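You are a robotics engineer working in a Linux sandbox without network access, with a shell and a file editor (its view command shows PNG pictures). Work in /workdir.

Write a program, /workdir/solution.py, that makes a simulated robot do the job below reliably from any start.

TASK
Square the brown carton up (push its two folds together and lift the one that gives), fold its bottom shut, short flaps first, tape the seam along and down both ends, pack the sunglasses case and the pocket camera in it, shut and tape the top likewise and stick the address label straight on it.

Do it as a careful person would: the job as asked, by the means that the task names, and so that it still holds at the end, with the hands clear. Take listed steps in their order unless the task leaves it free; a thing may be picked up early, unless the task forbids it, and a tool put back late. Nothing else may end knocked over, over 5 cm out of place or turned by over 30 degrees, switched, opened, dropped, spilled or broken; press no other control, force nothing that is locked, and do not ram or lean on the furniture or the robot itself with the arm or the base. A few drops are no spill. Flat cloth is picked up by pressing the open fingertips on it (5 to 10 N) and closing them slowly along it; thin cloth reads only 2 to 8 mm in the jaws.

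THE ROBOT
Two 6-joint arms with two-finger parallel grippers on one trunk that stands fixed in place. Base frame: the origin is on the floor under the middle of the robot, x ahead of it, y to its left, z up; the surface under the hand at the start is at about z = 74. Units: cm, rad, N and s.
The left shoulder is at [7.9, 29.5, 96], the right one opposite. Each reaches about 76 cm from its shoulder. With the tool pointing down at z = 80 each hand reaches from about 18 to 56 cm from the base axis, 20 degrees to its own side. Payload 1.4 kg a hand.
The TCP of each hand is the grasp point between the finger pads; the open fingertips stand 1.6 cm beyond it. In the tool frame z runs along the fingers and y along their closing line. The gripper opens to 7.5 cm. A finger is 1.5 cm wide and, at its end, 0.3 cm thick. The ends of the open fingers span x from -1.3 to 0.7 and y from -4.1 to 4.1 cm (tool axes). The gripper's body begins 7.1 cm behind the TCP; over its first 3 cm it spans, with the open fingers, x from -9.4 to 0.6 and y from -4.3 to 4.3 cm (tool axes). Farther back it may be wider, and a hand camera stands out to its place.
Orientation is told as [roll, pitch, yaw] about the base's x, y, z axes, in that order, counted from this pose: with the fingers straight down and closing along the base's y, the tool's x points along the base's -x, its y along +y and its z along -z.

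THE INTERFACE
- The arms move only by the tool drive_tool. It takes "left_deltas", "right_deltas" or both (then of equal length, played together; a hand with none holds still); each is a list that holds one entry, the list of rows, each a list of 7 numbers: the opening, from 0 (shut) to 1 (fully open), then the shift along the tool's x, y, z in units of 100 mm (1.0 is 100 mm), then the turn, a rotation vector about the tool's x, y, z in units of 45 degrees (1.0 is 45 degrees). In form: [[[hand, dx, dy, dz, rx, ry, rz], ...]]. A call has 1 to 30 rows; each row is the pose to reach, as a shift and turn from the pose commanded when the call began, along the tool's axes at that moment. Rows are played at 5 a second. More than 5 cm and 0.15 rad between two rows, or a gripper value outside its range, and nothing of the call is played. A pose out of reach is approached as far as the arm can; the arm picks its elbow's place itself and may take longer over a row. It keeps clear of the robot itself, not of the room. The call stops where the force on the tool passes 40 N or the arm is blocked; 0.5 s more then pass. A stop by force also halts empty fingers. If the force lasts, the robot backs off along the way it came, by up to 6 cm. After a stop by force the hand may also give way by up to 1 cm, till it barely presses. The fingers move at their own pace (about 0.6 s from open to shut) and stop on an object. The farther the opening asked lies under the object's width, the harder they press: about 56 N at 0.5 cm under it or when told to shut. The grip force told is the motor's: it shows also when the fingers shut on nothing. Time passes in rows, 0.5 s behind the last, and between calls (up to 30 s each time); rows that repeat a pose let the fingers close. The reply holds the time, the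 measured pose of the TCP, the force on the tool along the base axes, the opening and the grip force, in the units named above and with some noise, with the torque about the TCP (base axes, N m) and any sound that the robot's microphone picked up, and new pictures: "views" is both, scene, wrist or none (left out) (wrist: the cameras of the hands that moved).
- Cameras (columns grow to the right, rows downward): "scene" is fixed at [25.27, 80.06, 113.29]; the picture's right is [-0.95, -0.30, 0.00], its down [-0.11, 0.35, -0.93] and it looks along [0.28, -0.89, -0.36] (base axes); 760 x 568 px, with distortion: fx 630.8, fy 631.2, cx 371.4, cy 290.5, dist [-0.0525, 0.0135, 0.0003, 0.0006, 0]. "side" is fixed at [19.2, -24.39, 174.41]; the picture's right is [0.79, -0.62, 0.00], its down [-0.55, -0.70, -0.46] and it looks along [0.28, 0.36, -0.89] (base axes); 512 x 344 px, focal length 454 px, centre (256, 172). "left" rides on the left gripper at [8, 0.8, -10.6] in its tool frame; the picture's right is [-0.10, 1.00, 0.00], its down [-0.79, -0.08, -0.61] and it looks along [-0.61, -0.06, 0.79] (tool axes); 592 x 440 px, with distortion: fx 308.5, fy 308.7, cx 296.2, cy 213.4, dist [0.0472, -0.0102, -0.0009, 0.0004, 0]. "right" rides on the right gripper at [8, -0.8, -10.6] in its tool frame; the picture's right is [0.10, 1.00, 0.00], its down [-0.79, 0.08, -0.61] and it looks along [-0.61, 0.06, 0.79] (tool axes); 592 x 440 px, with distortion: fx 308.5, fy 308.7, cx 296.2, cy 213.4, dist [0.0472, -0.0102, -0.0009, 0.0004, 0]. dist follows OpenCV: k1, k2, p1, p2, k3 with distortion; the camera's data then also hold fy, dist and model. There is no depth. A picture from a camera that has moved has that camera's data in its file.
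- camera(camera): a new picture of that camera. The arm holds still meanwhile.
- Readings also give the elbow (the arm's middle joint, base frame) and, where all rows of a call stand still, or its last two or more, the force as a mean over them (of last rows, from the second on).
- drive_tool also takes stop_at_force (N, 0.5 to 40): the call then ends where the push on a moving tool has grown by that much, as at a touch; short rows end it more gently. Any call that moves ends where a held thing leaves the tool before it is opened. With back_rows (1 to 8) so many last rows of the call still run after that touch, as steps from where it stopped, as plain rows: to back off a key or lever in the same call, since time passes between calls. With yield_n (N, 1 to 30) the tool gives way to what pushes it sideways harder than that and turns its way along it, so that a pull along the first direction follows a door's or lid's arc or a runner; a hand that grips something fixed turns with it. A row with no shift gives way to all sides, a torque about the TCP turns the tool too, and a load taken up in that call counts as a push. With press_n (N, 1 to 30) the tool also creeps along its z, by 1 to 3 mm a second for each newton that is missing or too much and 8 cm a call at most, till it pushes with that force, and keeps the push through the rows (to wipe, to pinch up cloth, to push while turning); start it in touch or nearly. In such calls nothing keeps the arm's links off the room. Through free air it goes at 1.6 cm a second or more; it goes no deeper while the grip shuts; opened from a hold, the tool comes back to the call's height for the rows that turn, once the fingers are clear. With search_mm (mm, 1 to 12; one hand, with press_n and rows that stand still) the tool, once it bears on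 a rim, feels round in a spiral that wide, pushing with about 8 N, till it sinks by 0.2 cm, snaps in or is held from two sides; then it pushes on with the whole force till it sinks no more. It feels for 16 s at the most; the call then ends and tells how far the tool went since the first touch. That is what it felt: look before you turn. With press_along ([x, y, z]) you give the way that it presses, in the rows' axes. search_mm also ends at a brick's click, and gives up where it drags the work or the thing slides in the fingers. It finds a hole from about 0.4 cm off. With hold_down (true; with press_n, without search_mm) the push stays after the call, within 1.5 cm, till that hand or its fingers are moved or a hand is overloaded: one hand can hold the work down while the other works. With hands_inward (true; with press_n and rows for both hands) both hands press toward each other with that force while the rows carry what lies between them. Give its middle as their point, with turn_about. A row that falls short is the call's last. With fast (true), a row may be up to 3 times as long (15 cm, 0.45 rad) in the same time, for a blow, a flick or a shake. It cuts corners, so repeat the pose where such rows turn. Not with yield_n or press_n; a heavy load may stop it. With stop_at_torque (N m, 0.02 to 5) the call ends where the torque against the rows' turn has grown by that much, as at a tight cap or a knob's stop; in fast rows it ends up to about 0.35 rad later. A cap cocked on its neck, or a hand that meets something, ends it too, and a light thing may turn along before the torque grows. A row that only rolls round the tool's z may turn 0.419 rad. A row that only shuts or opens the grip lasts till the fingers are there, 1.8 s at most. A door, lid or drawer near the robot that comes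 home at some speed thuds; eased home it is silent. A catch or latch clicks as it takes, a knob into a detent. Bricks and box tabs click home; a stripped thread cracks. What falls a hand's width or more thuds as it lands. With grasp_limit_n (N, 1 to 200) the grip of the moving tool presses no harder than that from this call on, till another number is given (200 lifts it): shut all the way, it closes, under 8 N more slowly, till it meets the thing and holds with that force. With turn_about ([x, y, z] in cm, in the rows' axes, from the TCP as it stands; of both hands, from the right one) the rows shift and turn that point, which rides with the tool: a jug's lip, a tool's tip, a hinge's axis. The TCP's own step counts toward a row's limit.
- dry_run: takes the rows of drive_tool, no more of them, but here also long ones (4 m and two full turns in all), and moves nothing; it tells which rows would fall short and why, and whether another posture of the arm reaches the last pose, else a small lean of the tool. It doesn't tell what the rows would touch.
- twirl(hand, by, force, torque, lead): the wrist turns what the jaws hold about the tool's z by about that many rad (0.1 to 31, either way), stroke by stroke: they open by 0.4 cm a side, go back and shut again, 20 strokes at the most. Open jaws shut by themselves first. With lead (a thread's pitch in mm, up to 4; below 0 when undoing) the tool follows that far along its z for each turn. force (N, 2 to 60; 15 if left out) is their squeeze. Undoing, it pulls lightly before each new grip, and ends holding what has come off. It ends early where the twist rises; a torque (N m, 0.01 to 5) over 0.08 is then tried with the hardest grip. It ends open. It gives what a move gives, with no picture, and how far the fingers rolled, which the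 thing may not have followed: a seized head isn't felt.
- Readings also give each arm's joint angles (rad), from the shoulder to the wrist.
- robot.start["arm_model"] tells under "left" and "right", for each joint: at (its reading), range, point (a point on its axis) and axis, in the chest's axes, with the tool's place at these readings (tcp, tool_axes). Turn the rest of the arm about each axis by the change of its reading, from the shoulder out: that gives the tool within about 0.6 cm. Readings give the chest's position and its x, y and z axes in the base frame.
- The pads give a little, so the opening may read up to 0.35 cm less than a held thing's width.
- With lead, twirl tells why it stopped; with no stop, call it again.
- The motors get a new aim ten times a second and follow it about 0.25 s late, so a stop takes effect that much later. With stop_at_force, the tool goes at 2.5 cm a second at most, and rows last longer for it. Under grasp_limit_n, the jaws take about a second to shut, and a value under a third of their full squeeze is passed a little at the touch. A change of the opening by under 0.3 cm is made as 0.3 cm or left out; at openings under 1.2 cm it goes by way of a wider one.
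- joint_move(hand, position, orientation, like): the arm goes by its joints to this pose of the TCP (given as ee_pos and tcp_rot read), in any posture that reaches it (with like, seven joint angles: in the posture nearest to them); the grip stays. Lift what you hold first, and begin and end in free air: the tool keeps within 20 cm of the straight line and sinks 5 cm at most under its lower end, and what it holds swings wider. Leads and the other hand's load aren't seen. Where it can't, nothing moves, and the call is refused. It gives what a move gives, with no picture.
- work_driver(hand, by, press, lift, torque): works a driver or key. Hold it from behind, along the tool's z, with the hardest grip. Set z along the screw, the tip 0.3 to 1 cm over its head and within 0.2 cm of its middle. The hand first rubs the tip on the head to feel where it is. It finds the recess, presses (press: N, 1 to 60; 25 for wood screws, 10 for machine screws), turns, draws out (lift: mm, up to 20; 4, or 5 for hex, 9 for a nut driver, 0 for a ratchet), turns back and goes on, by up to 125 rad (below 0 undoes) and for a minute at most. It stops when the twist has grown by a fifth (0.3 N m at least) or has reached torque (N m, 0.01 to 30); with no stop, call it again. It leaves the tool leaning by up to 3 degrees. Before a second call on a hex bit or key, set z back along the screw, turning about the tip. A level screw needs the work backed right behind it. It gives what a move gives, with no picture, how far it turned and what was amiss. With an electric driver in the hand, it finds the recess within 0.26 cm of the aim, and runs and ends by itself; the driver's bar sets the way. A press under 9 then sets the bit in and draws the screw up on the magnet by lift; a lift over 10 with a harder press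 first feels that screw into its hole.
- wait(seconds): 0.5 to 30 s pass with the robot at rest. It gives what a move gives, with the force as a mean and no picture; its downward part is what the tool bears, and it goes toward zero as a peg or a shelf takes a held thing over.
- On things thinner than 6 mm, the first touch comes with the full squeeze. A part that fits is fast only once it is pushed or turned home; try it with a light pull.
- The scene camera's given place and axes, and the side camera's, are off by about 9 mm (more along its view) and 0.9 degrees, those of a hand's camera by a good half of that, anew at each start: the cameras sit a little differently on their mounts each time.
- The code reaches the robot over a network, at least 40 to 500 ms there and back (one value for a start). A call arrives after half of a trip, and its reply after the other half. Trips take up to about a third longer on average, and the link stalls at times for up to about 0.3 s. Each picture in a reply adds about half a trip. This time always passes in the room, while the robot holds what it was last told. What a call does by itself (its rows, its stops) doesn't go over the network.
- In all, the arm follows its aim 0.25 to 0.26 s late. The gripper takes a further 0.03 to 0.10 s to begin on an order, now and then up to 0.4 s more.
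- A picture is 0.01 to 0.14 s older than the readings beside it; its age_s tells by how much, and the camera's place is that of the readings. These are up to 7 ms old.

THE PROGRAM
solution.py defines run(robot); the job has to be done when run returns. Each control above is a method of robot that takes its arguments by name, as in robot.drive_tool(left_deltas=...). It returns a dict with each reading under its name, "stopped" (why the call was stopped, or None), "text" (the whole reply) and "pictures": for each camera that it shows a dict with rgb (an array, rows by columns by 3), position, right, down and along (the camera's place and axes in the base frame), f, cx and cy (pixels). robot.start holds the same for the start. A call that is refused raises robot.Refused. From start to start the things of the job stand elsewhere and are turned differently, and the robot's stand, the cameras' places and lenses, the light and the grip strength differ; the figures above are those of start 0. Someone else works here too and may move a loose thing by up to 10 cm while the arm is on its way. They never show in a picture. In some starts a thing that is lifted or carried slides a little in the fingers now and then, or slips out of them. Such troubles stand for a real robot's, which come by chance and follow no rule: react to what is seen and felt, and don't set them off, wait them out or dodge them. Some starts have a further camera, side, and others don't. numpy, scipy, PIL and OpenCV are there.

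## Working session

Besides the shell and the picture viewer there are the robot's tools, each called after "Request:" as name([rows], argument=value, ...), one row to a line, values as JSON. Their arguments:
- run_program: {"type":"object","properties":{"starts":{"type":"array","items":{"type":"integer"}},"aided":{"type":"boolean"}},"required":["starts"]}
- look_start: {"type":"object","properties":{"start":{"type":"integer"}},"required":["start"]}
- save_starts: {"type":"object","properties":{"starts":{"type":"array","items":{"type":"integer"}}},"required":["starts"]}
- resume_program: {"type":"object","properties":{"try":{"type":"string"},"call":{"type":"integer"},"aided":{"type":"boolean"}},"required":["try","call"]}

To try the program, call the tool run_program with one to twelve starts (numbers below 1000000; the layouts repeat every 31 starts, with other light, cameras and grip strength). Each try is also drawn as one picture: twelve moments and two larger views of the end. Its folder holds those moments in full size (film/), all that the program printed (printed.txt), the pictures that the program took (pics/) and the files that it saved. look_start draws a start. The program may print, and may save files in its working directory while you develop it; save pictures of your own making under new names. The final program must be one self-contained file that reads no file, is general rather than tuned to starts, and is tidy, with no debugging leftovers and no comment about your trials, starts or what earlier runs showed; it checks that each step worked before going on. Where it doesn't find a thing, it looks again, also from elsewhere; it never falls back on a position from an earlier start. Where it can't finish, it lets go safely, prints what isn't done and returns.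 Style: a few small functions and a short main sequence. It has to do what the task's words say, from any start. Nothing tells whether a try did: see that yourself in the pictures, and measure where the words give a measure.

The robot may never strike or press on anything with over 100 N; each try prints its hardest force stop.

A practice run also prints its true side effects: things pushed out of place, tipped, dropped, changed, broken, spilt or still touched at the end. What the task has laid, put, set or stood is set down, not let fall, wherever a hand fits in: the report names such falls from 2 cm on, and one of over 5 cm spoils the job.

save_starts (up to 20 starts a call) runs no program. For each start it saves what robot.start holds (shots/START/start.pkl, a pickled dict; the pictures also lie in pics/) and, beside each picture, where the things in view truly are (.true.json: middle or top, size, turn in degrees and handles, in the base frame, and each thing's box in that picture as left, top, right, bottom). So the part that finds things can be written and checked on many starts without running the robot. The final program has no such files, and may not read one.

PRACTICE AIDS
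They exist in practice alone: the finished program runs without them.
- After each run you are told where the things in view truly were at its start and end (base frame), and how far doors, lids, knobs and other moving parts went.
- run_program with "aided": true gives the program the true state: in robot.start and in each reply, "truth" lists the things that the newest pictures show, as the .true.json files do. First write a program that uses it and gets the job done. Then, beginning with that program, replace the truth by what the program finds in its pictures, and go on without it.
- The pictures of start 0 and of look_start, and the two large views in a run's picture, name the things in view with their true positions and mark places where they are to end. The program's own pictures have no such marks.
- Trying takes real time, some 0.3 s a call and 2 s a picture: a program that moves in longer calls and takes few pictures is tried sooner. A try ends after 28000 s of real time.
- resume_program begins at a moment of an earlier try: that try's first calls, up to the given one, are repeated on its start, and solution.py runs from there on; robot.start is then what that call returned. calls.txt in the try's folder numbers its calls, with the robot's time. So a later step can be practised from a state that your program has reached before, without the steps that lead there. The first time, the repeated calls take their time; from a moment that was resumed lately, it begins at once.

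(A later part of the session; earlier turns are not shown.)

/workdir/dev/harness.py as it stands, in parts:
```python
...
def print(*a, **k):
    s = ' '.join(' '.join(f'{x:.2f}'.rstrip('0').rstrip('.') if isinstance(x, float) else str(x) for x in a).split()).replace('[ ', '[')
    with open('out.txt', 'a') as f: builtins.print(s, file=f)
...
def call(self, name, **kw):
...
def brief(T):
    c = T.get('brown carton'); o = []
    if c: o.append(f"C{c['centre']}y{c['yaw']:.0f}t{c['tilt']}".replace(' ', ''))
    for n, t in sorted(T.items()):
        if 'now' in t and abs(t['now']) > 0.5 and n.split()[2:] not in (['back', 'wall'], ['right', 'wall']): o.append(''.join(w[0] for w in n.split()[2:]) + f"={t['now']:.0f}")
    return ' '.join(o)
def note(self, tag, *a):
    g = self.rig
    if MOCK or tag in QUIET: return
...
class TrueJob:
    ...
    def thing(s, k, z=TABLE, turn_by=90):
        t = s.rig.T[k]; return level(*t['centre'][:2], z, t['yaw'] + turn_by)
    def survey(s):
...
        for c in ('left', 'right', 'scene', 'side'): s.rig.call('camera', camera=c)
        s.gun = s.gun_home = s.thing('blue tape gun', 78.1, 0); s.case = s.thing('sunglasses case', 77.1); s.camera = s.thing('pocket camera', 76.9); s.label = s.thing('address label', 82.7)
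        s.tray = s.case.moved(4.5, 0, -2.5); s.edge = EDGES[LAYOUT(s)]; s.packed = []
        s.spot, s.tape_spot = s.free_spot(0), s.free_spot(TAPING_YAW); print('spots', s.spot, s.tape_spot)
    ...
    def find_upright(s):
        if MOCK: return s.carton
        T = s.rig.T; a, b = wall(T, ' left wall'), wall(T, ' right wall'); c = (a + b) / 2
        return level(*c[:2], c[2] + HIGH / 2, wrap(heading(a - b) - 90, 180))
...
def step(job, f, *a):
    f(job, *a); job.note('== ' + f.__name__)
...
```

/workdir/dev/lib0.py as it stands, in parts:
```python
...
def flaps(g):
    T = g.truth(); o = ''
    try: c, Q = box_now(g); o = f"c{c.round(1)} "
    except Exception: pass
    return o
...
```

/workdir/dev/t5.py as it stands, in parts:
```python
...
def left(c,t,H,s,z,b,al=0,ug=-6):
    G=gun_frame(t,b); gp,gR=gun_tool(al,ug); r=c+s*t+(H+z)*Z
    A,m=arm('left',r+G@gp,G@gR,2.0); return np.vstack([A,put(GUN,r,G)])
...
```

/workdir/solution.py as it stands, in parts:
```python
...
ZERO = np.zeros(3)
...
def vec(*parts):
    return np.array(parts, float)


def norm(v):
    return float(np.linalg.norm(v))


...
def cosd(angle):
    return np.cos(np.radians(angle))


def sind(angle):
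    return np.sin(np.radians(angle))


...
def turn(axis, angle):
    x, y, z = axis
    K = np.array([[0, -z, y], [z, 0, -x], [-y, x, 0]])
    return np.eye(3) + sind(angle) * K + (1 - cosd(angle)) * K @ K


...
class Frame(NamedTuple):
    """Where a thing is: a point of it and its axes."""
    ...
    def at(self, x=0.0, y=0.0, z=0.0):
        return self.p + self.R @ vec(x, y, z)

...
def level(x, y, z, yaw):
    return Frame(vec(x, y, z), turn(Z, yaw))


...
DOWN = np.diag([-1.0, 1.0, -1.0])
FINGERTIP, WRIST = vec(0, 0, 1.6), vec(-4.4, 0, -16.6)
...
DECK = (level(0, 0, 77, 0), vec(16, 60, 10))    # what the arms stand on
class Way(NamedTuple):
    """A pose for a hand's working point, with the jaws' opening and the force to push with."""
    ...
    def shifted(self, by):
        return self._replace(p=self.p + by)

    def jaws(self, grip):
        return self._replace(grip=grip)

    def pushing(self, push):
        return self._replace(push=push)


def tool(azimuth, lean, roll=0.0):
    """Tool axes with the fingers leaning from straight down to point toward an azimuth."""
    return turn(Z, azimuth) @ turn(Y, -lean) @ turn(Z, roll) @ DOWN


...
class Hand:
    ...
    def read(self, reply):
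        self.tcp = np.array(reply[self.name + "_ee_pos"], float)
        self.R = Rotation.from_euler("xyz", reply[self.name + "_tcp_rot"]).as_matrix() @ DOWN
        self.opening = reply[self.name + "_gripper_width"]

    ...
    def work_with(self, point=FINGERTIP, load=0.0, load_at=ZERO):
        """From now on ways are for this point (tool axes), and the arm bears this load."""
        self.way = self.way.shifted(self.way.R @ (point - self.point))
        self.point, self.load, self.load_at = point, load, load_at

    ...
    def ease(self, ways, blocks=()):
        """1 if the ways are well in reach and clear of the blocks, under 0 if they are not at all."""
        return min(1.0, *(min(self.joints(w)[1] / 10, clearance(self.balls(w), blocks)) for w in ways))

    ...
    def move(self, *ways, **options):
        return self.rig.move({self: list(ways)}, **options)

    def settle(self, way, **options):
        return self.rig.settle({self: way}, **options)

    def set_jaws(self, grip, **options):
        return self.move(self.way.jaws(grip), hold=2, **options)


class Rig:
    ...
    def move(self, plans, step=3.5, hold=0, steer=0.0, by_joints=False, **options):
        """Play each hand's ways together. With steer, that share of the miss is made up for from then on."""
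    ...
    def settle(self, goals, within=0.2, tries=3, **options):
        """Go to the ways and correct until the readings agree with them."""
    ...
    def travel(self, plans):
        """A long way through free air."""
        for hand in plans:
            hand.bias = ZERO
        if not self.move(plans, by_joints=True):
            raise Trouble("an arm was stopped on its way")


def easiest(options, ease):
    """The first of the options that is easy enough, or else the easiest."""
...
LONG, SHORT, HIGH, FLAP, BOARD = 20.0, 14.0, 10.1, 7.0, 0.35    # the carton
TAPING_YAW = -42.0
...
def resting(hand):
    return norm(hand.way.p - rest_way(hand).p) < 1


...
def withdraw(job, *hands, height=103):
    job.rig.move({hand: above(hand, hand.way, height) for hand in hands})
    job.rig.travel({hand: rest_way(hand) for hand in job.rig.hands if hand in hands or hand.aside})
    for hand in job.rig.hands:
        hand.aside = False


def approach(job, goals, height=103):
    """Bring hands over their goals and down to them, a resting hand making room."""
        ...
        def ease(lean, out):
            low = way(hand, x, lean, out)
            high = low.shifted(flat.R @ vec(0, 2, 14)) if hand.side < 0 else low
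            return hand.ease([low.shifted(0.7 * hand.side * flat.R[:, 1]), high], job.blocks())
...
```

```bash
cd /workdir && cat dev/harness.py dev/mk dev/mock dev/x1.py dev/o
```

```text
# ======== dev harness
import builtins, pickle, base64, traceback
np.set_printoptions(precision=1, suppress=True, linewidth=250)
RESUME = None
QUIET = ()
def print(*a, **k):
    s = ' '.join(' '.join(f'{x:.2f}'.rstrip('0').rstrip('.') if isinstance(x, float) else str(x) for x in a).split()).replace('[ ', '[')
    with open('out.txt', 'a') as f: builtins.print(s, file=f)
def enc(o):
    if isinstance(o, tuple) and hasattr(o, '_fields'): return ('@', type(o).__name__, [enc(x) for x in o])
    if isinstance(o, dict): return {k: enc(v) for k, v in o.items()}
    if isinstance(o, (list, tuple)): return type(o)(enc(x) for x in o)
    return o
def dec(o):
    if isinstance(o, tuple) and len(o) == 3 and isinstance(o[0], str) and o[0] == '@': return globals()[o[1]](*[dec(x) for x in o[2]])
    if isinstance(o, dict): return {k: dec(v) for k, v in o.items()}
    if isinstance(o, (list, tuple)): return type(o)(dec(x) for x in o)
    return o
_call = Rig.call
def call(self, name, **kw):
    r = _call(self, name, **kw); self.n += 1
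    self.T.update({t['name']: t for t in r.get('truth') or []}); self.fresh = {t['name'] for t in r.get('truth') or []}
    if r.get('stopped') or 'out of reach' in r['text']: print(f'[{self.n}] STOP', r.get('stopped'), [l[:150] for l in r['text'].split('\n') if 'out of reach' in l])
    if r.get('heard') and r['heard'] != 'rip': print(f'[{self.n}] heard', r['heard'])
    if 'left_ee_pos' in r: self.last = r
    if not MOCK:
        with open('replies.pkl', 'ab') as f: pickle.dump((self.n, {k: v for k, v in r.items() if k != 'pictures'}), f)
        job = self.job
        with open('state.pkl', 'ab') as f: pickle.dump((self.n, enc(dict(T=self.T, hands=[{k: v for k, v in vars(h).items() if k != 'rig'} for h in self.hands], job={k: v for k, v in vars(job).items() if k not in ('rig', 'pictures')}))), f)
    return r
Rig.call = call; Rig.n = 0; Rig.T = {}; MOCK = False
def brief(T):
    c = T.get('brown carton'); o = []
    if c: o.append(f"C{c['centre']}y{c['yaw']:.0f}t{c['tilt']}".replace(' ', ''))
    for n, t in sorted(T.items()):
        if 'now' in t and abs(t['now']) > 0.5 and n.split()[2:] not in (['back', 'wall'], ['right', 'wall']): o.append(''.join(w[0] for w in n.split()[2:]) + f"={t['now']:.0f}")
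    return ' '.join(o)
def note(self, tag, *a):
    g = self.rig
    if MOCK or tag in QUIET: return
    print(f'[{g.n}]', tag, *a, *[f"{h.name[0].upper()}{h.p}e{h.way.p - h.p}" + (f'w{h.opening}' if h.way.grip == 0 and h.opening > 0.05 else '') for h in g.hands if not (resting(h) or h.aside)], brief(g.T))
def wall(T, k): return np.array(T['brown carton' + k]['centre'])
class TrueJob:
    note = note
    def __init__(s, robot):
        s.rig = Rig(robot); s.rig.job = s; s.rig.T = {t['name']: t for t in robot.start.get('truth') or []}
        if RESUME:
            s.rig.n, st = pickle.loads(base64.b64decode(RESUME)); st = dec(st); s.rig.T = {**st['T'], **s.rig.T}; vars(s).update(st['job'])
            for h, d in zip(s.rig.hands, st['hands']): vars(h).update(d)
    def thing(s, k, z=TABLE, turn_by=90):
        t = s.rig.T[k]; return level(*t['centre'][:2], z, t['yaw'] + turn_by)
    def survey(s):
        s.rig.travel({h: above(h, h.way, 103) for h in s.rig.hands}); s.rig.travel({h: rest_way(h) for h in s.rig.hands})
        for c in ('left', 'right', 'scene', 'side'): s.rig.call('camera', camera=c)
        s.gun = s.gun_home = s.thing('blue tape gun', 78.1, 0); s.case = s.thing('sunglasses case', 77.1); s.camera = s.thing('pocket camera', 76.9); s.label = s.thing('address label', 82.7)
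        s.tray = s.case.moved(4.5, 0, -2.5); s.edge = EDGES[LAYOUT(s)]; s.packed = []
        s.spot, s.tape_spot = s.free_spot(0), s.free_spot(TAPING_YAW); print('spots', s.spot, s.tape_spot)
    def free_spot(s, yaw):
        x = max(36, s.edge + (8.5 if yaw == 0 else 10.5))
        for y in np.arange(0, 20, 0.5):
            b = level(x, y, TABLE + 0.6, yaw); pts = np.array([[*b.at(i * 7.3, j * 10.3), 0] for i in np.linspace(-1, 1, 7) for j in np.linspace(-1, 1, 9)])
            if clearance(pts, [(s.tray, vec(16.5, 8.5, 0.6))]) > 2.5: break
        return vec(x, y, TABLE)
    def blocks(s):
        B = [(s.tray, vec(16.5, 8.5, 0.6)), (s.label.moved(1.4, 0, -3.8), vec(7.2, 6, 3.8))]
        if 'case' not in s.packed: B.append((s.case, vec(2.6, 7, 1.9)))
        if 'camera' not in s.packed: B.append((s.camera, vec(2.8, 4.8, 1.7)))
        if s.gun is not None: B += [*[(Frame(s.gun.at(4.1, 1), turn(Z, a)), vec(4.9, 2.7, 2.9)) for a in (0, 60, 120)], (s.gun.moved(-9.3, -1.7), vec(6, 1.1, 1.7)), (s.gun.moved(11, -3.5), vec(4.3, 2.8, 2.9))]
        return B
    def find_flat(s):
        T = s.rig.T
        if 'brown carton' in T: return s.thing('brown carton')
        w = T['brown carton back wall']; return level(*w['centre'][:2], TABLE, heading(-np.array(w['axis']))).moved(y=14)
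    def find_lying(s):
        if MOCK: return s.carton
        T = s.rig.T; c = (wall(T, '') + wall(T, ' back wall')) / 2
        return level(*c[:2], TABLE, wrap(T['brown carton']['yaw'] + 90, 180))
    def find_upright(s):
        if MOCK: return s.carton
        T = s.rig.T; a, b = wall(T, ' left wall'), wall(T, ' right wall'); c = (a + b) / 2
        return level(*c[:2], c[2] + HIGH / 2, wrap(heading(a - b) - 90, 180))
EDGES = dict(enumerate([29.3, 24, 22, 24, 29.3, 26, 28, 30, 35, 28, 34.3, 29.3, 28.3, 30, 29.3, 24, 27, 29, 29.5, 22, 26, 29.8, 18, 30.5, 23, 23, 24, 26, 26, 17.5, 30]))
def LAYOUT(job):
    c = job.case.p[:2]; return int(np.argmin([norm(c - k) for k in CASES]))
def run(robot):
    job = TrueJob(robot)
    try: experiment(job)
    except Exception: print(traceback.format_exc()[-700:])
def step(job, f, *a):
    f(job, *a); job.note('== ' + f.__name__)
CASES = [[64.2, -14.2], [37.5, -25.2], [41.4, -30.4], [43.6, -20.8], [47.9, -11.4], [48.9, -18.1], [39.1, -29.9], [50.4, -27.0], [49.9, -12.2], [58.1, -26.8], [56.9, -15.1], [55.7, -19.3], [44.8, -17.8], [47.8, -21.8], [50.3, -18.1], [49.8, -32.9], [36.1, -36.8], [41.4, -28.2], [45.6, -34.1], [42.2, -23.8], [47.6, -28.4], [54.8, -18.7], [41.8, -22.9], [56.6, -16.9], [49.4, -22.3], [52.4, -28.2], [39.4, -20.2], [38.5, -19.0], [37.7, -19.9], [37.4, -23.5], [55.3, -28.4]]
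#!/usr/bin/env python3
# mk exp.py [run_prefix call]  -> solution.py (dev build)
import sys,glob,pickle,base64
s=''.join(open(f).read() for f in sorted(glob.glob('/workdir/src/*.py')))+open('/workdir/dev/harness.py').read()
if len(sys.argv)>2:
    f=open(sorted(glob.glob(f'/workdir/runs/{sys.argv[2]}*'))[-1]+'/state.pkl','rb')
    while True:
        st=pickle.load(f)
        if st[0]==int(sys.argv[3]): break
    s=s.replace('RESUME = None','RESUME = '+repr(base64.b64encode(pickle.dumps(st)).decode()))
open('/workdir/solution.py','w').write(s+open('/workdir/dev/'+sys.argv[1]).read())
#!/usr/bin/env python3
# mock [layouts]: plays solution.py on an ideal robot; reports the worst reach margin and gaps per step
import sys,os,pickle,builtins,glob,json,inspect
import numpy as np
sys.path.insert(0,'/workdir/dev'); import col
os.makedirs('/workdir/tmp/dry',exist_ok=True); os.chdir('/workdir/tmp/dry')
M={}; exec(compile(open('/workdir/solution.py').read(),'sol','exec'),M); M['MOCK']=True; M['RESUME']=None; M['print']=lambda *a,**k: print(*a) if 'Traceback' in str(a[0]) or 'File' in str(a[0]) else None
Z=M['Z']; vec=M['vec']; Frame=M['Frame']
class Mock:
    def __init__(s,n):
        s.start=pickle.load(open(f'/workdir/shots/{n}/start.pkl','rb')); S=col.scene(n); T=S['T']
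        if 'blue tape gun' not in T:
            p=S['c']+S['Q']@[0,10,0]; T['blue tape gun']={'name':'blue tape gun','centre':[S['c'][0]+3,p[1]+abs(S['Q'][1,0])*12+11,78.1],'yaw':0}
        s.start['truth']=list(T.values()); s.r={k:v for k,v in s.start.items() if k!='truth'}; s.worst={}; s.S=S; s.calls=0; s.rows=0
        s.c={h:(np.array(s.r[h+'_ee_pos']),col.rpy2R(s.r[h+'_tcp_rot']),7.5) for h in col.HANDS}
    def low(s,kind,v,lim):
        if v<lim:
            st=[f for f in inspect.stack(0) if f.filename=='sol' and 'job' in f.frame.f_locals and f.function not in('call','approach','withdraw','step','run','experiment')]
            k=(st[0].function if st else '-',kind); 
            if v<s.worst.get(k,(99,))[0]: s.worst[k]=(round(float(v),1),st[0].lineno if st else 0)
    def drive_tool(s,**kw):
        s.calls+=1; job=inspect.stack(0)[2].frame.f_locals['self'].job; rig=job.rig
        rows={h:kw[h+'_deltas'][0] for h in col.HANDS if h+'_deltas' in kw}; c0=dict(s.c); n=len(next(iter(rows.values()))); s.rows+=n+3
        for i in range(n):
            for h,rr in rows.items():
                p0,R0,_=c0[h]; s.c[h]=(p0+R0@np.array(rr[i][1:4])*10,R0@M['matrix'](np.array(rr[i][4:])*np.pi/4),round(rr[i][0]*7.5))
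            if i%2 and i<n-1: continue
            A={}
            for h,H in zip(col.HANDS,rig.hands):
                A[h],m=col.arm(h,*s.c[h])
                if h in rows:
                    s.low(h[0]+'.reach',M['arm_joints'](H.side,*s.c[h][:2])[1],3)
                    if not H.way.push.any():
                        B=A[h]
                        if h=='left' and H.load>3: B=np.vstack([B,col.put(col.GUN,s.c[h][0]+s.c[h][1]@H.point,s.c[h][1]@M['GUN_AXES'])]); A[h]=B
                        B=B[np.linalg.norm(B[:,:3]-s.c[h][0],axis=1)>3+s.c[h][2]/3]
                        if hasattr(job,'tray'): s.low(h[0]+'.things',M['clearance'](B,job.blocks()),0)
                        s.low(h[0]+'.room',M['clearance'](B,[(Frame(vec(0,0,77),np.eye(3)),vec(16,60,10))]) if 0 else min((B[:,2]-B[:,3]).min()-74,M['clearance'](B[B[:,0]>0][:60] if 0 else B[np.linalg.norm(B[:,:3]-s.c[h][0],axis=1)<26],[(Frame(vec(0,0,77),np.eye(3)),vec(16,60,10)),(Frame(vec(max(62,s.S['c'][0]+17)+6.3,s.S['c'][1]-7,87),M['turn'](M['Y'],25)),vec(0.3,24,15))])),0.5)
            if len(rows)==2 or not any(H.way.push.any() for H in rig.hands) or 1:
                if not all(H.way.push.any() for H in rig.hands): s.low('arms',col.gap(A['left'],A['right']),1)
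        for h,H in zip(col.HANDS,rig.hands):
            s.r[h+'_ee_pos']=list(H.way.p-H.way.R@H.point); s.r[h+'_tcp_rot']=list(col.R2rpy(H.way.R)); s.r[h+'_gripper_width']=H.way.grip
        s.r.update(stopped=None,text='',pictures={}); return dict(s.r)
    def wait(s,**kw): return dict(s.r,stopped=None,text='')
    def camera(s,camera): return dict(stopped=None,text='',pictures={camera:None})
_of=M['open_fold']
def of(job,flat,h,f):
    return _of(job,flat,h,f)
W={}
for n in ([int(a) for a in sys.argv[1:]] or range(31)):
    m=Mock(n); M['run'](m)
    for k,v in m.worst.items(): W.setdefault(k,[]).append((v[0],n,v[1]))
print('calls',m.calls,'seconds',m.rows/5)
for k,v in W.items(): v.sort(); print(*k,len(v),' '.join(f'{n}:{x}@{l}' for x,n,l in v[:5]))
def experiment(job):
    job.survey()
    step(job, square_up); step(job, stand_up, FLAP); step(job, fold_short_flaps); step(job, turn_for_taping); step(job, fold_long_flaps)
#!/bin/bash
d=$(ls -d /workdir/runs/* | tail -1); echo $d; cat $d/out.txt
```

```bash
cd /workdir && sed -n '/class Gun/,$p' dev/lib0.py; grep -n "def gun_tool" -A25 dev/lib0.py | head -80; cat dev/e7.py dev/e8.py; cat dev/viz.py dev/mont.py
```

```text
class Gun:
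    def __init__(s, g, grip): s.g = g; s.grip = grip; s.bias = np.zeros(3)
    def roller(s):
        p, R = s.g.pose('left'); return p - R @ s.grip[1].T @ s.grip[0]
    def go(s, p, G, F=(0, 0, 0), tag='', gain=0.8, step=1.2, **kw):
        F = np.array(F, float)
        s.g.move(left=gun_aim(s.g, s.grip, p + s.bias, G, F), step=step, hold=1, **kw)
        e = p - s.roller()
        if F.any(): n = unit(F); e -= n * (e @ n)
        s.bias += gain * e
        if tag: gunshow(s.g, s.grip, tag)
def press_flaps(g, c, Q, y, H, F=18, lam=45, views=None):
    R = side_pose(Q, -1, lam, 5)
    P = lambda dz: tip(c + Q @ [0, y, H + dz], R)
    g.move(right=P(7) + (0.75,), hold=1); b = P(7)[0] - g.pose('right')[0]
    for dz, f in ((2.5, 8), (0.7, 13), (0.2, F)):
        p, Rr = g.aim('right', P(dz), -f * Z); g.move(right=(p + b, Rr), step=1.2, hold=1); b += 0.7 * (P(dz)[0] - g.pose('right')[0]) * [1, 1, 0]; show2(g, 'flaps')
def brief(g):
    T = g.truth(); c, Q = ends(g)
    return f"c{c[:2].round(1)} yaw{np.degrees(np.arctan2(Q[1, 0], Q[0, 0])):.0f} " + ' '.join(x for x in short(g).split() if x[:3] in ('bbf', 'fbf', 'btf', 'ftf'))
171:def gun_tool(alpha, ug=-7.0, deep=0.8):
172-    """tool pose in the gun frame (origin: roller centre)"""
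173-    R = rot(Y, -alpha) @ R0
174-    return np.array([ug - 14.2, 3.4, 0.0]) + deep * R[:, 2], R
175-def gun_frame(t, beta):
176-    t = unit(t); b = np.radians(beta)
177-    u = -np.cos(b) * t - np.sin(b) * Z; v = -np.sin(b) * t + np.cos(b) * Z
178-    return np.column_stack([u, v, np.cross(u, v)])
179-def gun_pose(grip, roller, G):
180-    return np.array(roller, float) + G @ grip[0], G @ grip[1]
181-def reach(g, h, pr, tag=''):
182-    q, e, m = g.kin[h].ik(pr[0], pr[1], g.q(h), it=100)
183-    if e > 0.05: print('UNREACHABLE', tag, h, pr[0], round(e, 2), q)
184-    return e <= 0.05
185-def gun_aim(g, grip, roller, G, F=(0, 0, 0)):
186-    k = g.kin['left']; p, R = gun_pose(grip, roller, G)
187-    q, e, m = k.ik(p, R, g.q('left'))
188-    if e > 0.1: print('gun unreachable', np.array(roller), e)
189-    P, RR, pts, ax = k.fk(q)
190-    tau = np.cross(ax, np.array(roller) - pts) @ np.array(F, float) + np.cross(ax, np.array(roller) + G @ [-13, 5, 0] - pts) @ [0, 0, 4.9]
191-    return k.fk(q + tau / 100 / KP)[:2]
192-def gunshow(g, grip, tag):
193-    p, R = g.pose('left'); G = R @ grip[1].T; T = g.truth().get('blue tape gun')
194-    e = T and (np.array(T['centre']) - (p + G @ ([-14.2, 5.1, 0] - grip[0]))).round(1)
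195-    print(f"[{g.n}] {tag} roller{(p - G @ grip[0]).round(1)} beta{np.degrees(np.arctan2(-G[2,0], G[2,1])):.0f} F{g.force('left').round(1)} err{e}", brief(g), [l for l in g.last['text'].split('\n') if 'sound' in l.lower() or 'hear' in l.lower()] or '')
196-def box_now(g):
def run(robot):
    g = Rig(robot)
    drag(g, 91.2, (40, 2))
    both_long(g, 91.2)
    T = g.truth(); print(T.keys())
    gc = np.array([45.5, 31.2, 78.1]); G = rot(Z, 4)
    def grip(G, u, flip, alpha, up=0, deep=0.8):
        R = G @ rot(Y, -alpha) @ R0 @ rot(Z, 180 * flip)
        return gc + G @ [u, -1.7, 0] + deep * R[:, 2] + up * Z, R
    g.move(left=[(np.array([40, 22, 104.]), rot(Y, -35) @ R0), grip(G, -7, 0, 20, 10) + (0.7,)], right=tip([32, -20, 100], side_pose(np.eye(3), -1, 40, 30)))
    g.move(left=grip(G, -7, 0, 20), step=2, hold=1); g.move(left=(None, None, 0), hold=4, grasp_limit_n=200); show2(g, 'gun')
    g.move(left=[g.aim('left', grip(rot(Z, y), -7, 0, 20, 0.5), 4 * Z, gc) for y in (4, -15, -35, -55, -70)], step=2)
    G = rot(Z, -70)
    g.move(left=grip(G, -7, 0, 20), hold=1); g.move(left=(None, None, 0.7), hold=2); g.move(left=grip(G, -7, 0, 20, 10), views='scene')
    t = g.truth()['blue tape gun']; print(t)
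    gc = np.array(t['centre']); G = rot(Z, t['yaw'])
    p, R = grip(G, -7, 1, 25, 10)
    g.move(left=[(p, rot(Y, -15) @ rot(Z, y) @ R0) for y in (-30, 30, 80)] + [(p, R)])
    g.move(left=grip(G, -7, 1, 25), step=2, hold=1); g.move(left=(None, None, 0), hold=4, views='both'); show2(g, 'gun'); print(g.q('left'), g.last['left_gripper_width'])
    g.cam('side')
def run(robot):
    g = Rig(robot)
    p, R = gun_tool(25); grip = (p, R @ rot(Z, 180)); gun = Gun(g, grip)
    c, Q = ends(g); t = Q[:, 1]; x = Q[:, 0]; H = 91.55 - 0.5
    for b in (38, 46, 54, 62):
        gun.go(c + 11.3 * t + (H - 5) * Z, gun_frame(t, b), -4 * t, f'b{b}')
    G = gun_frame(t, 45); gun.bias *= 0
    gun.go(c + 14 * t + (H - 4) * Z, G, tag='off'); g.cam('side')
    gun.go(c + 14 * t + (H + 5) * Z, G, tag='off', step=2)
    g.move(right=[tip(c + Q @ [0, -9, 99], g.pose('right')[1]), tip(c + Q @ [-4, -26, 99], side_pose(Q, -1, 35, 30))])
    c, Q = ends(g); t = Q[:, 1]; x = Q[:, 0]; H = 91.55 - 0.2
    gun.go(c - 8 * t + 2.6 * x + (H + 4) * Z, G, step=3); gun.go(c - 8 * t + 2.6 * x + (H + 2.5) * Z, G)
    for off in (2.6, 2.0, 1.5, 1.0):
        gun.go(c - 8 * t + off * x + (H + 1.15) * Z, G, -5 * Z, f'off{off}'); gun.go(c - 6.5 * t + off * x + (H + 1.15) * Z, G, -5 * Z, 'roll')
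        gun.go(c - 8 * t + (off - 0.5) * x + (H + 2.5) * Z, G)
        if 'rip' in g.log[-2][1]['text'] + g.log[-3][1]['text']: break
    g.cam('side')
    G = gun_frame(t, 75)
    gun.go(c - 2 * t + (H + 3) * Z, G, tag='b75'); gun.go(c - 2 * t + (H + 1.15) * Z, G, -5 * Z, 'touch')
    gun.go(c - 3.5 * t + (H + 1.15) * Z, G, -5 * Z, 'back'); gun.go(c - 5 * t + (H + 1.15) * Z, G, -5 * Z, 'back')
    gun.go(c - 5 * t + (H + 4) * Z, G, tag='up'); gun.go(c + 15 * t + (H + 8) * Z, gun_frame(t, 45), tag='away', step=3); g.cam('side')
import json,pickle,numpy as np,cv2
from lib0 import *
def loadpic(path):
    c=json.load(open(path.replace('.png','.json'))); c['rgb']=cv2.imread(path)[:,:,::-1].copy(); return c
def proj(c,P):
    P=np.asarray(P,float); d=P-np.array(c['position'])
    z=d@np.array(c['along']); x=d@np.array(c['right'])/z; y=d@np.array(c['down'])/z
    k=c.get('dist',[0]*5); r2=x*x+y*y; f=1+k[0]*r2+k[1]*r2*r2
    xd=x*f+2*k[2]*x*y+k[3]*(r2+2*x*x); yd=y*f+k[2]*(r2+2*y*y)+2*k[3]*x*y
    return np.stack([c['f']*xd+c['cx'],c.get('fy',c['f'])*yd+c['cy']],-1)
def ortho(c,o,u,v,ur,vr,s=30):
    U,V=np.meshgrid(np.arange(ur[0]*s,ur[1]*s)/s,np.arange(vr[0]*s,vr[1]*s)/s)
    px=proj(c,np.array(o)+U[...,None]*np.array(u)+V[...,None]*np.array(v)).astype(np.float32)
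    im=cv2.remap(c['rgb'],px[...,0],px[...,1],cv2.INTER_CUBIC)
    return im
def grid(im,ur,vr,s=30,d=2):
    o=im.copy()
    for a in range(int(np.ceil(ur[0]/d))*d,ur[1],d):
        cv2.line(o,(int((a-ur[0])*s),0),(int((a-ur[0])*s),im.shape[0]),(255,0,0) if a==0 else (0,255,255),1)
    for a in range(int(np.ceil(vr[0]/d))*d,vr[1],d):
        cv2.line(o,(0,int((a-vr[0])*s)),(im.shape[1],int((a-vr[0])*s)),(255,0,0) if a==0 else (0,255,255),1)
    im=cv2.addWeighted(im,0.7,o,0.3,0)
    for a in range(int(np.ceil(ur[0]/d))*d,ur[1],d): cv2.putText(im,str(a),(int((a-ur[0])*s),12),0,0.4,(255,255,0),1)
    for a in range(int(np.ceil(vr[0]/d))*d,vr[1],d): cv2.putText(im,str(a),(0,int((a-vr[0])*s)),0,0.4,(255,255,0),1)
    return im
def gam(im,g=0.6): return (255*(im/255.)**g).astype(np.uint8)
def save(name,im): cv2.imwrite(name,im[:,:,::-1])
import sys,glob
from PIL import Image,ImageDraw
# usage: mont.py out cols width files...
out,cols,w=sys.argv[1],int(sys.argv[2]),int(sys.argv[3]); fs=sys.argv[4:]
h=int(w*0.747); rows=(len(fs)+cols-1)//cols
W=Image.new('RGB',(cols*w,rows*h))
for i,f in enumerate(fs):
    im=Image.open(f).convert('RGB'); s=min(w/im.width,h/im.height); im=im.resize((int(im.width*s),int(im.height*s)),Image.LANCZOS)
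    ImageDraw.Draw(im).text((4,4),f.split('/')[-1],fill=(255,255,0))
    W.paste(im,((i%cols)*w,(i//cols)*h))
W.save(out,quality=90)
```

View /workdir/start0/pics/000_scene.png

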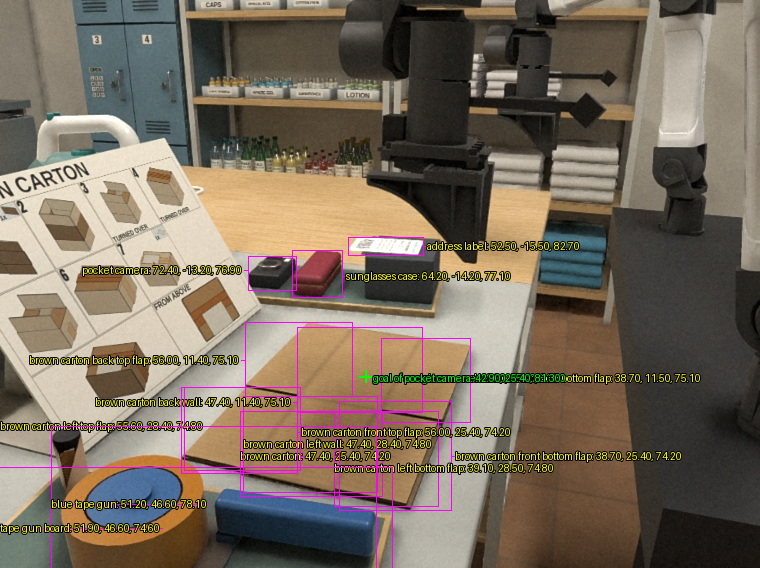

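```bash
cd /workdir && cat dev/col.py && cat dev/t6.py | head -60 && python3 - <<'E'
import json
for t in json.load(open('shots/15/pics/000_scene.true.json'))['things']:
    print({k:v for k,v in t.items() if k!='box'})
E
```

```text
import numpy as np, json, glob, pickle
exec(open('/workdir/dev/lib0.py').read().split('class Rig')[0])
SG = {'left': 1, 'right': -1}
LO = np.array([-2.583, -1.536, 0.035, -1.536, 0.035, -2.059]); HI = np.array([3.019, 2.059, 3.054, 1.536, 3.107, 2.059])
def ik(h, p, R):
    s = SG[h]; W = p + R @ [-4.4, 0, -16.6] - [6, 30 * s, 96]
    az = np.arctan2(W[1], W[0]); M = rodr(Z, -az) @ R @ R0
    pit = np.arctan2(M[0, 2], M[2, 2]); b = -np.arcsin(np.clip(M[1, 2], -1, 1)); c = np.arctan2(M[1, 0], M[1, 1])
    r = np.hypot(W[0], W[1]) - 2 + 7.4 * np.sin(pit); z = W[2] + 7.4 * np.cos(pit)
    cb = (r * r + z * z - 26.4 ** 2 - 25.23 ** 2) / (2 * 26.4 * 25.23); e = np.arccos(np.clip(cb, -1, 1))
    q2 = np.arctan2(r, z) - np.arctan2(25.23 * np.sin(e), 26.4 + 25.23 * np.cos(e)); q3 = e + 0.2402
    q = np.array([-s * az, q2, q3, pit + np.pi - q2 - q3, s * b + np.pi / 2, s * c])
    m = min(np.minimum(q - LO, HI - q).min(), (51.63 - np.hypot(r, z)) / 10)
    return q, m
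def seg(a, b, r, n):
    return np.c_[np.linspace(a, b, n), np.full(n, r)]
def hand(s, w):
    o = [seg([-4.45, 0, -10], [-4.45, 0, -19], 3.0, 4), seg([1, 0.8 * s, -10], [8, 0.8 * s, -11], 0.8, 5), [[8.4, 0.8 * s, -11.2, 1.8]]]
    for y in (-1, 1):
        yy = y * max(3.0, 1.3 + w / 2)
        o += [seg([-8, yy, -7], [-0.8, yy, -7], 1.7, 4), seg([-0.35, y * (w / 2 + 0.15), 1.1], [-0.5, y * (w / 2 + 0.7), -5], 0.7, 6), seg([-0.9, y * (w / 2 + 0.2), 0.8], [-8.4, y * (w / 2 + 0.7), -5.4], 0.7, 8)]
    return np.vstack(o + [seg([-8, 0, -7], [-0.8, 0, -7], 1.7, 4)])
def put(S, p, R): return np.c_[S[:, :3] @ R.T + p, S[:, 3]]
_H = {}
def arm(h, p, R, w=0.0):
    s = SG[h]; q, m = ik(h, p, R); A = rodr(Z, -s * q[0]); o = np.array([6, 30 * s, 96.])
    d = lambda a: A @ [np.sin(a), 0, np.cos(a)]
    sh = o + 2 * A[:, 0]; el = sh + 26.4 * d(q[1]); j4 = el + 25.23 * d(q[1] + q[2] - 0.2402); pit = q[1] + q[2] + q[3]; W = j4 + 7.4 * d(pit)
    k = j4 - 22 * d(q[1] + q[2])
    if (s, w) not in _H: _H[s, w] = hand(s, w)
    return np.vstack([put(_H[s, w], p, R), seg(sh, el, 3.8, 7), seg(k, j4, 3.3, 8), seg(W + 4 * d(pit - np.pi / 2), W + 8 * d(pit - np.pi / 2), 3.2, 2), [[*(j4 + 4 * d(pit - np.pi / 2) + 2 * d(pit)), 3.0]]]), m
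GUN = np.vstack([seg([0, 0, -1.5], [0, 0, 1.5], 1.3, 3), seg([-1, 1.8, -1.7], [-1, 1.8, 1.7], 1.1, 3), seg([-2, 0.5, -2.2], [-6, 2, -2.2], 1.0, 3), seg([-18.5, 3.4, 0], [-28.3, 3.4, 0], 1.8, 6), [[-10.1, 6.1, 0, 2.9]]] +
                [[[-10.1 + 3.7 * np.cos(a), 6.1 + 3.7 * np.sin(a), w, 1.7]] for a in np.arange(0, 6.28, 0.6) for w in (-1.3, 1.3)])
def gap(A, B):
    return (np.linalg.norm(A[:, None, :3] - B[None, :, :3], axis=2) - A[:, None, 3] - B[None, :, 3]).min()
def box_gap(A, c, Q, half):
    d = np.abs((A[:, :3] - c) @ Q) - half
    return (np.linalg.norm(np.maximum(d, 0), axis=1) + np.minimum(d.max(1), 0) - A[:, 3]).min()
def gun_frame(t, beta):
    t = unit(t); b = np.radians(beta); u = -np.cos(b) * t - np.sin(b) * Z; v = -np.sin(b) * t + np.cos(b) * Z
    return np.column_stack([u, v, np.cross(u, v)])
def gun_tool(alpha, ug=-7.0, deep=0.8):
    R = rot(Y, -alpha) @ R0
    return np.array([ug - 14.2, 3.4, 0.0]) + deep * R[:, 2], R @ rot(Z, 180)
def layout(n):
    T = {}
    for f in glob.glob(f'/workdir/shots/{n}/pics/*.true.json'):
        for t in json.load(open(f))['things']: T[t['name']] = t
    return T
def scene(n):
    T = layout(n)
    if 'brown carton' in T: c = np.array(T['brown carton']['centre']); yaw = T['brown carton']['yaw'] + 90
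    else:
        w = T['brown carton back wall']; yaw = np.degrees(np.arctan2(-w['axis'][1], -w['axis'][0])); c = np.array(w['centre']) + rot(Z, yaw) @ [0, 14, 0]
    c[2] = 0; Q = rot(Z, yaw); P = lambda k: np.array([*T[k]['centre'][:2], 0.])
    A = rot(Z, T['sunglasses case']['yaw'] + 90); a = A[:, 0]
    B = {'tray': (P('sunglasses case') + 3.5 * a + 74.6 * Z, A, np.array([16.5, 8.5, 0.6])), 'case': (P('sunglasses case') + 77.1 * Z, A, np.array([2.6, 7, 1.9])),
         'cam': (P('pocket camera') + 76.9 * Z, A, np.array([2.8, 4.8, 1.7])), 'feeder': (P('address label') + 1.2 * a + 79 * Z, A, np.array([7.2, 6, 3.8]))}
    return dict(c=c, Q=Q, yaw=yaw, B=B, T=T)
from t5 import *
import sys
SP=[np.array([x,y,0.]) for x,y in ((35,0),(35,9),(43,0),(43,9))]
def search(td,path,cands,w,tag):
    t=rot(Z,td)[:,0]; Q=rot(Z,td-90); res=[]
    L={(i,H):np.vstack([left(c,t,H,*p) for p in path]) for i,c in enumerate(SP) for H in (91.55,84.95)}
    for cand in cands:
        s,xb,az,lam,roll=cand; mm=9; gg=99; bb=99; ww=w
        for (i,H),LL in L.items():
            c=SP[i]; R=rot(Z,td+az)@rot(Y,-lam)@R0@rot(Z,roll); p,R=tip(c+Q@[xb,s,H],R)
            A,m=arm('right',p,R,ww); mm=min(mm,m)
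            if mm<0: break
            gg=min(gg,gap(A,LL)); far=np.linalg.norm(A[:,:3]-p,axis=1)>5.5+ww/4
            bb=min(bb,(A[far,2]-A[far,3]).min()-H+1.5, box_gap(A[far],c+(H-8)*Z,Q,np.array([7,10,8]))+1)
            if min(gg,bb)<-1: break
        if mm>=0: res.append((round(min(mm*15,gg,bb),1),cand,round(mm,2),round(gg,1),round(bb,1)))
    for r in sorted(res,reverse=True)[:3]: print(tag,td,str(r).replace('np.float64','').replace(' ',''))
for td in (30,40,50,60):
    search(td,((-11.5,-4.5,80),(-11.2,0.3,78),(-7,1.15,78),(-3,1.15,78)),itertools.product((3,6),(0,),(35,45,55,65),(35,45,55),(0,)),7.2,'A')
    search(td,((-11.5,-4.5,80),(-11.2,0.3,78),(-7,1.15,70),(-3,1.15,60),(2,1.15,50),(8,1.15,40),(11.3,-4.5,30),(11.3,-4.5,56)),itertools.product((-5,0,5),(5.7,),(30,45,60,75),(35,45,55),(-60,-30,0,30,60,90)),0,'Bside')
    search(td,((-1,1.15,45),(-1,5,45),(8,1.15,40),(11.3,-4.5,30),(11.3,-4.5,56)),itertools.product((-7,),(0,),(0,15,30),(35,45,55),(0,)),5.6,'Bnear')
{'name': 'brown carton', 'centre': [42.8, 9.9, 74.2], 'size': [20.0, 10.1, 0.4], 'yaw': -93.0, 'tilt': 0, 'foot_top_z': [74.0, 74.3]}
{'name': 'sunglasses case', 'centre': [49.8, -32.9, 77.1], 'size': [14.0, 5.2, 3.8], 'yaw': -105.0, 'tilt': 0, 'foot_top_z': [75.2, 79.0]}
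{'name': 'brown carton inside', 'top': [38.3, 10.2, 81.3], 'size': [18.8, 12.8], 'yaw': -93.0}
{'name': 'pocket camera', 'centre': [41.8, -30.8, 76.9], 'size': [9.6, 5.6, 3.4], 'yaw': -105.0, 'tilt': 0, 'foot_top_z': [75.2, 78.6]}
{'name': 'address label', 'centre': [61.2, -35.8, 82.7], 'size': [7.6, 11.4, 0.0], 'yaw': -105.0, 'tilt': 0, 'foot_top_z': [82.6, 82.8]}
{'name': 'brown carton left bottom flap', 'centre': [34.7, 13.3, 74.8], 'handles': [[31.9, 11.3, 74.9]], 'moves': 'turns', 'axis': [-0.05, -1.0, 0.03], 'pivot': [38.2, 13.2, 74.8], 'now': 0.0, 'shut_open': [90.0, 0.0]}
{'name': 'brown carton front bottom flap', 'centre': [34.1, 10.4, 74.2], 'handles': [[31.6, 13.7, 74.2]], 'moves': 'turns', 'axis': [0.05, 1.0, 0.0], 'pivot': [37.7, 10.2, 74.2], 'now': 0.0, 'shut_open': [90.0, 0.0]}
{'name': 'brown carton left wall', 'centre': [42.9, 12.9, 74.8], 'moves': 'turns', 'axis': [-1.0, 0.05, 0.0], 'pivot': [42.6, 6.0, 74.9], 'now': 2.0, 'shut_open': [90.0, 0.0]}
{'name': 'brown carton back bottom flap', 'centre': [33.5, -3.6, 75.1], 'handles': [[30.6, -6.7, 75.1]], 'moves': 'turns', 'axis': [-0.05, -1.0, 0.0], 'pivot': [37.0, -3.8, 75.1], 'now': 0.0, 'shut_open': [90.0, 0.0]}
{'name': 'brown carton back wall', 'centre': [42.1, -4.0, 75.1], 'moves': 'turns', 'axis': [-1.0, 0.05, 0.0], 'pivot': [41.6, -14.0, 74.9], 'now': 178.0, 'shut_open': [90.0, 0.0]}
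{'name': 'brown carton right bottom flap', 'centre': [33.7, -6.6, 74.4], 'handles': [[31.1, -4.3, 74.3]], 'moves': 'turns', 'axis': [0.05, 1.0, -0.03], 'pivot': [37.3, -6.8, 74.4], 'now': -0.0, 'shut_open': [90.0, 0.0]}
{'name': 'brown carton left top flap', 'centre': [51.2, 12.5, 74.8], 'handles': [[53.9, 12.4, 74.8]], 'moves': 'turns', 'axis': [0.05, 1.0, -0.03], 'pivot': [47.6, 12.7, 74.8], 'now': 0.0, 'shut_open': [90.0, 0.0]}
{'name': 'brown carton right wall', 'centre': [41.9, -7.1, 74.4], 'moves': 'turns', 'axis': [-1.0, 0.05, 0.0], 'pivot': [42.3, 0.0, 74.3], 'now': 2.0, 'shut_open': [90.0, 0.0]}
{'name': 'brown carton front top flap', 'centre': [51.4, 9.5, 74.2], 'handles': [[54.1, 9.4, 74.2]], 'moves': 'turns', 'axis': [-0.05, -1.0, 0.0], 'pivot': [47.8, 9.7, 74.2], 'now': 0.0, 'shut_open': [90.0, 0.0]}
{'name': 'brown carton back top flap', 'centre': [50.7, -4.5, 75.1], 'handles': [[53.4, -4.6, 75.1]], 'moves': 'turns', 'axis': [0.05, 1.0, 0.0], 'pivot': [47.1, -4.3, 75.1], 'now': 0.0, 'shut_open': [90.0, 0.0]}
{'name': 'blue tape gun', 'centre': [45.5, 31.2, 78.1], 'size': [30.7, 12.5, 5.8], 'yaw': 4.0, 'tilt': 0, 'foot_top_z': [75.2, 81.0], 'handles': [[36.3, 28.9, 78.1]]}
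```

```bash
cd /workdir && cat > src/d_taping.py <<'E'


# ---------------------------------------------------------------- the tape gun

ROLL, ROLLER, HANDLE, GUN_WEIGHT = vec(4.1, 1.0, 0), vec(14.2, -5.1, 0), vec(-6, -1.7, -0.8), 4.9
ROLLER_RADIUS = 1.15
GUN_AXES = DOWN @ turn(Z, 180)    # in the hand that tapes with it


def handle_grip(gun, lean=None):
    """The grip for taping, or with a lean the one turned the other way round, for shifting the gun."""
    R = gun.R @ (GUN_AXES if lean is None else tool(0, lean))
    return Way(gun.at(*HANDLE) + R @ FINGERTIP, R, 5.5)


def grip_gun(job, grip):
    hand = job.rig.left
    approach(job, {hand: grip.shifted(7 * Z)}, 98)
    hand.move(grip, step=2, hold=1)
    hand.set_jaws(0, grasp_limit_n=200)
    job.note("gun gripped")
    hand.work_with(load=GUN_WEIGHT, load_at=grip.R.T @ (job.gun.at(1.2) - grip.p) + FINGERTIP)
    job.gun = None


def release_gun(job, gun, grip):
    hand = job.rig.left
    hand.settle(grip.jaws(0).shifted(0.8 * Z))
    hand.work_with()
    hand.move(grip.jaws(0), step=1, hold=1)
    hand.set_jaws(5.5)
    hand.move(hand.way.shifted(7 * Z))
    job.gun = gun
    job.note("gun released")
    withdraw(job, hand)


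def parking_place(job):
    """Where the gun lies between uses: turned on its board so that the hand can take it for taping."""
    home = job.gun_home

    def place(angle, nearer):
        R = turn(Z, angle)
        return Frame(home.at(*ROLL - nearer * X) - R @ ROLL, R)
    options = [(angle, nearer) for angle in (-55, -62, -70) for nearer in (6, 9, 12, 3)]
    return place(*easiest(options, lambda *option: job.rig.left.ease([handle_grip(place(*option))], [DECK])))


def shift_gun(job, goal):
    hand, gun = job.rig.left, job.find_gun()
    lean, = easiest([(10,), (20,), (30,), (40,)], lambda lean: hand.ease([handle_grip(gun, lean), handle_grip(goal, lean)]))
    grip_gun(job, handle_grip(gun, lean))
    hand.move(*(handle_grip(place, lean).jaws(0).shifted(1.2 * Z) for place in (gun, goal)), step=2)
    release_gun(job, goal, handle_grip(goal, lean))


def gun_way(box, along, height, slope, push=ZERO):
    """The roller's middle over the seam, with the handle leading at a slope. Heights count from the shut flaps."""
    forward, up = vec(0, -cosd(slope), -sind(slope)), vec(0, -sind(slope), cosd(slope))
    R = box.R @ np.column_stack([forward, up, -X]) @ GUN_AXES
    return Way(box.at(0, along, height + 0.45), R, 0, box.R @ push)


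def roll_top(hand, box, stations):
    for along, slope in stations:
        hand.move(gun_way(box, along, ROLLER_RADIUS, slope, -6 * Z), step=1.2, hold=1, steer=0.8)
        hand.rig.job.note("top", along)


def roll_down_and_cut(hand, box):
    wall = LONG / 2 + BOARD + ROLLER_RADIUS
    for along, height, slope, push in ((wall - 0.5, 0.7, 36, ZERO), (wall, -0.8, 32, -3 * Y), (wall, -2.5, 30, -4 * Y), (wall, -4.5, 30, -4 * Y)):
        hand.move(gun_way(box, along, height, slope, push), step=1, hold=1, steer=0.8)
        hand.rig.job.note("wall", height)
    hand.rig.heard = ""
    for slope in (40, 48, 54, 60, 66):
        hand.move(gun_way(box, wall, -4.5, slope, -4 * Y), step=1, hold=1, steer=0.8)
        hand.rig.job.note("cut", slope)
        if "snap" in hand.rig.heard:
            break
    hand.move(gun_way(box, wall + 2.5, -4, 45), gun_way(box, wall + 2.5, 4, 45), step=2)


def hold_flaps(job, box):
    """Press both long flaps shut at the near end, a finger on each."""
    hand = job.rig.right
    way = Way(box.at(0, -7, 0.45), box.R @ tool(90, 45), 5.6)
    approach(job, {hand: way.shifted(7 * Z)})
    for height, force in ((2.5, 8), (0.7, 13), (0.2, 18)):
        hand.move(way.shifted(height * Z).pushing(-force * Z), step=1.2, hold=1, steer=0.7)
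    job.note("flaps held")


def hold_beside_seam(job, box):
    """Pin the carton to the table, out of the gun's way."""
    hand = job.rig.right
    way = Way(box.at(5.7, 0, 0.45), box.R @ tool(135, 55, 75), 0)
    hand.move(hand.way.pushing(ZERO).shifted(4 * Z), step=2)
    hand.move(way.shifted(4 * Z), hold=1, steer=0.8)
    for force in (6, 16):
        hand.move(way.pushing(-force * Z), step=1.2, hold=1, steer=0.7)
    job.note("held beside")


def tape_seam(job):
    """Tack the flaps shut with half a strip, then lay one strip from wall to wall."""
    rig, hand = job.rig, job.rig.left
    box, gun = job.find_upright(), job.find_gun()
    grip = handle_grip(gun)
    grip_gun(job, grip)
    hand.move(grip.jaws(0).shifted(10 * Z), step=2)
    hand.work_with(GUN_AXES.T @ (ROLLER - HANDLE), hand.load, hand.load_at)
    ready = gun_way(box, 14, 7, 35)
    rig.travel({hand: ready.shifted(box.R @ vec(-8, 0, 0))})
    hold_flaps(job, box)
    hand.move(ready, gun_way(box, -1, 4, 45), hold=1, steer=0.8)
    hand.move(gun_way(box, -1, 2.5, 45), hold=1, steer=0.8)
    job.snap("right", "scene")
    roll_top(hand, box, ((-1, 45), (3, 43), (6.5, 41), (9.5, 40)))
    roll_down_and_cut(hand, box)
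    hold_beside_seam(job, box)
    job.snap("right", "scene")
    wall = LONG / 2 + BOARD + ROLLER_RADIUS
    hand.move(gun_way(box, 0, 4, 60), gun_way(box, -wall - 2, 3, 80), gun_way(box, -wall - 1.5, -4.5, 80), hold=1, steer=0.8)
    for along, height, slope, push in ((-wall, -4.5, 80, 4 * Y), (-wall, -2.5, 80, 4 * Y), (-wall, -0.5, 79, 3 * Y), (0.6 - wall, 0.9, 78, ZERO)):
        hand.move(gun_way(box, along, height, slope, push), step=1, hold=1, steer=0.8)
        job.note("start wall", height)
    job.snap("right", "scene")
    roll_top(hand, box, ((-9.3, 75), (-6, 68), (-2, 58), (2, 50), (6, 43), (9.5, 40)))
    roll_down_and_cut(hand, box)
    rig.right.move(rig.right.way.pushing(ZERO).shifted(4 * Z), step=2)
    withdraw(job, rig.right)
    hand.move(ready.shifted(box.R @ vec(-8, 0, 0)))
    hand.work_with(FINGERTIP, hand.load, hand.load_at)
    rig.travel({hand: grip.jaws(0).shifted(10 * Z)})
    release_gun(job, gun, grip)
E
python3 - <<'E'
s=open('/workdir/dev/harness.py').read()
s=s.replace("    def find_lying(s):","""    def find_gun(s):
        if MOCK: return s.gun
        s.gun = s.thing('blue tape gun', 78.1, 0); return s.gun
    def snap(s, *names):
        for c in names: s.rig.call('camera', camera=c)
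    def find_lying(s):""")
s=s.replace("for h in g.hands if not (resting(h) or h.aside)], brief(g.T))","for h in g.hands if not (resting(h) or h.aside)], gunerr(g), brief(g.T), 'RIP' * ('rip' in (g.last.get('heard') or '')))")
s=s.replace("def wall(T, k)","""def gunerr(g):
    h = g.left
    if norm(h.point) < 10 or 'blue tape gun' not in g.fresh: return ''
    return f"g{np.array(g.T['blue tape gun']['centre']) - (h.p - h.R @ GUN_AXES @ ROLLER)}"
def wall(T, k)""")
open('/workdir/dev/harness.py','w').write(s)
E
cat > dev/x3.py <<'E'
def experiment(job):
    if MOCK: job.survey(); job.carton = level(*job.tape_spot[:2], 91.1, TAPING_YAW)
    step(job, shift_gun, parking_place(job)); step(job, tape_seam)
    if MOCK: job.carton = level(*job.tape_spot[:2], 84.6, TAPING_YAW); tape_seam(job); shift_gun(job, job.gun_home)
E
dev/mk x3.py 040 110 && time dev/mock; grep -n "" solution.py | sed -n '545,560p' | cut -c1-80
```

```text
calls 150 seconds 295.0
grip_gun l.things 31 0:-1.5@638 1:-1.5@638 2:-1.5@638 3:-1.5@638 4:-1.5@638
shift_gun l.room 21 0:-2.0@671 28:-1.9@671 11:-1.6@671 4:-1.5@671 12:-1.5@671
hold_beside_seam r.reach 31 7:-21.3@717 13:-21.3@717 30:-21.3@717 11:-20.8@717 6:-19.8@717
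tape_seam arms 31 14:-2.5@742 27:-2.4@742 26:-2.3@742 17:-2.2@742 1:-2.1@742
tape_seam r.reach 31 7:-21.3@749 13:-21.3@749 30:-21.3@749 11:-20.8@749 6:-19.8@749
tape_seam r.things 7 18:-1.5@749 16:-1.1@749 17:-0.8@749 23:-0.7@749 0:-0.6@749
release_gun l.room 30 28:-1.7@646 16:-1.6@646 27:-1.5@646 4:-1.4@646 7:-1.4@646
hold_beside_seam r.room 15 1:-0.8@716 2:-0.8@716 15:-0.8@716 22:-0.8@716 24:-0.8@716
545:    hand.move(back)
546:    hand.set_jaws(3)
547:    hand.move(free)
548:    withdraw(job, hand)
549:
550:
551:def on_flap(hinge, inward, angle, reach, force, gap=0.6):
552:    """The point on the outer face of a flap that is folded by an angle, and
553:    along, outward = cosd(angle) * Z + sind(angle) * inward, sind(angle) * Z
554:    return hinge + reach * along + gap * outward, -force * outward
555:
556:
557:def fold_short_flaps(job):
558:    for end in (1, -1):
559:        bend_short_flap(job, end)
560:    rig, box = job.rig, job.find_upright()
real	1m1.009s
user	0m59.807s
sys	0m0.494s
```

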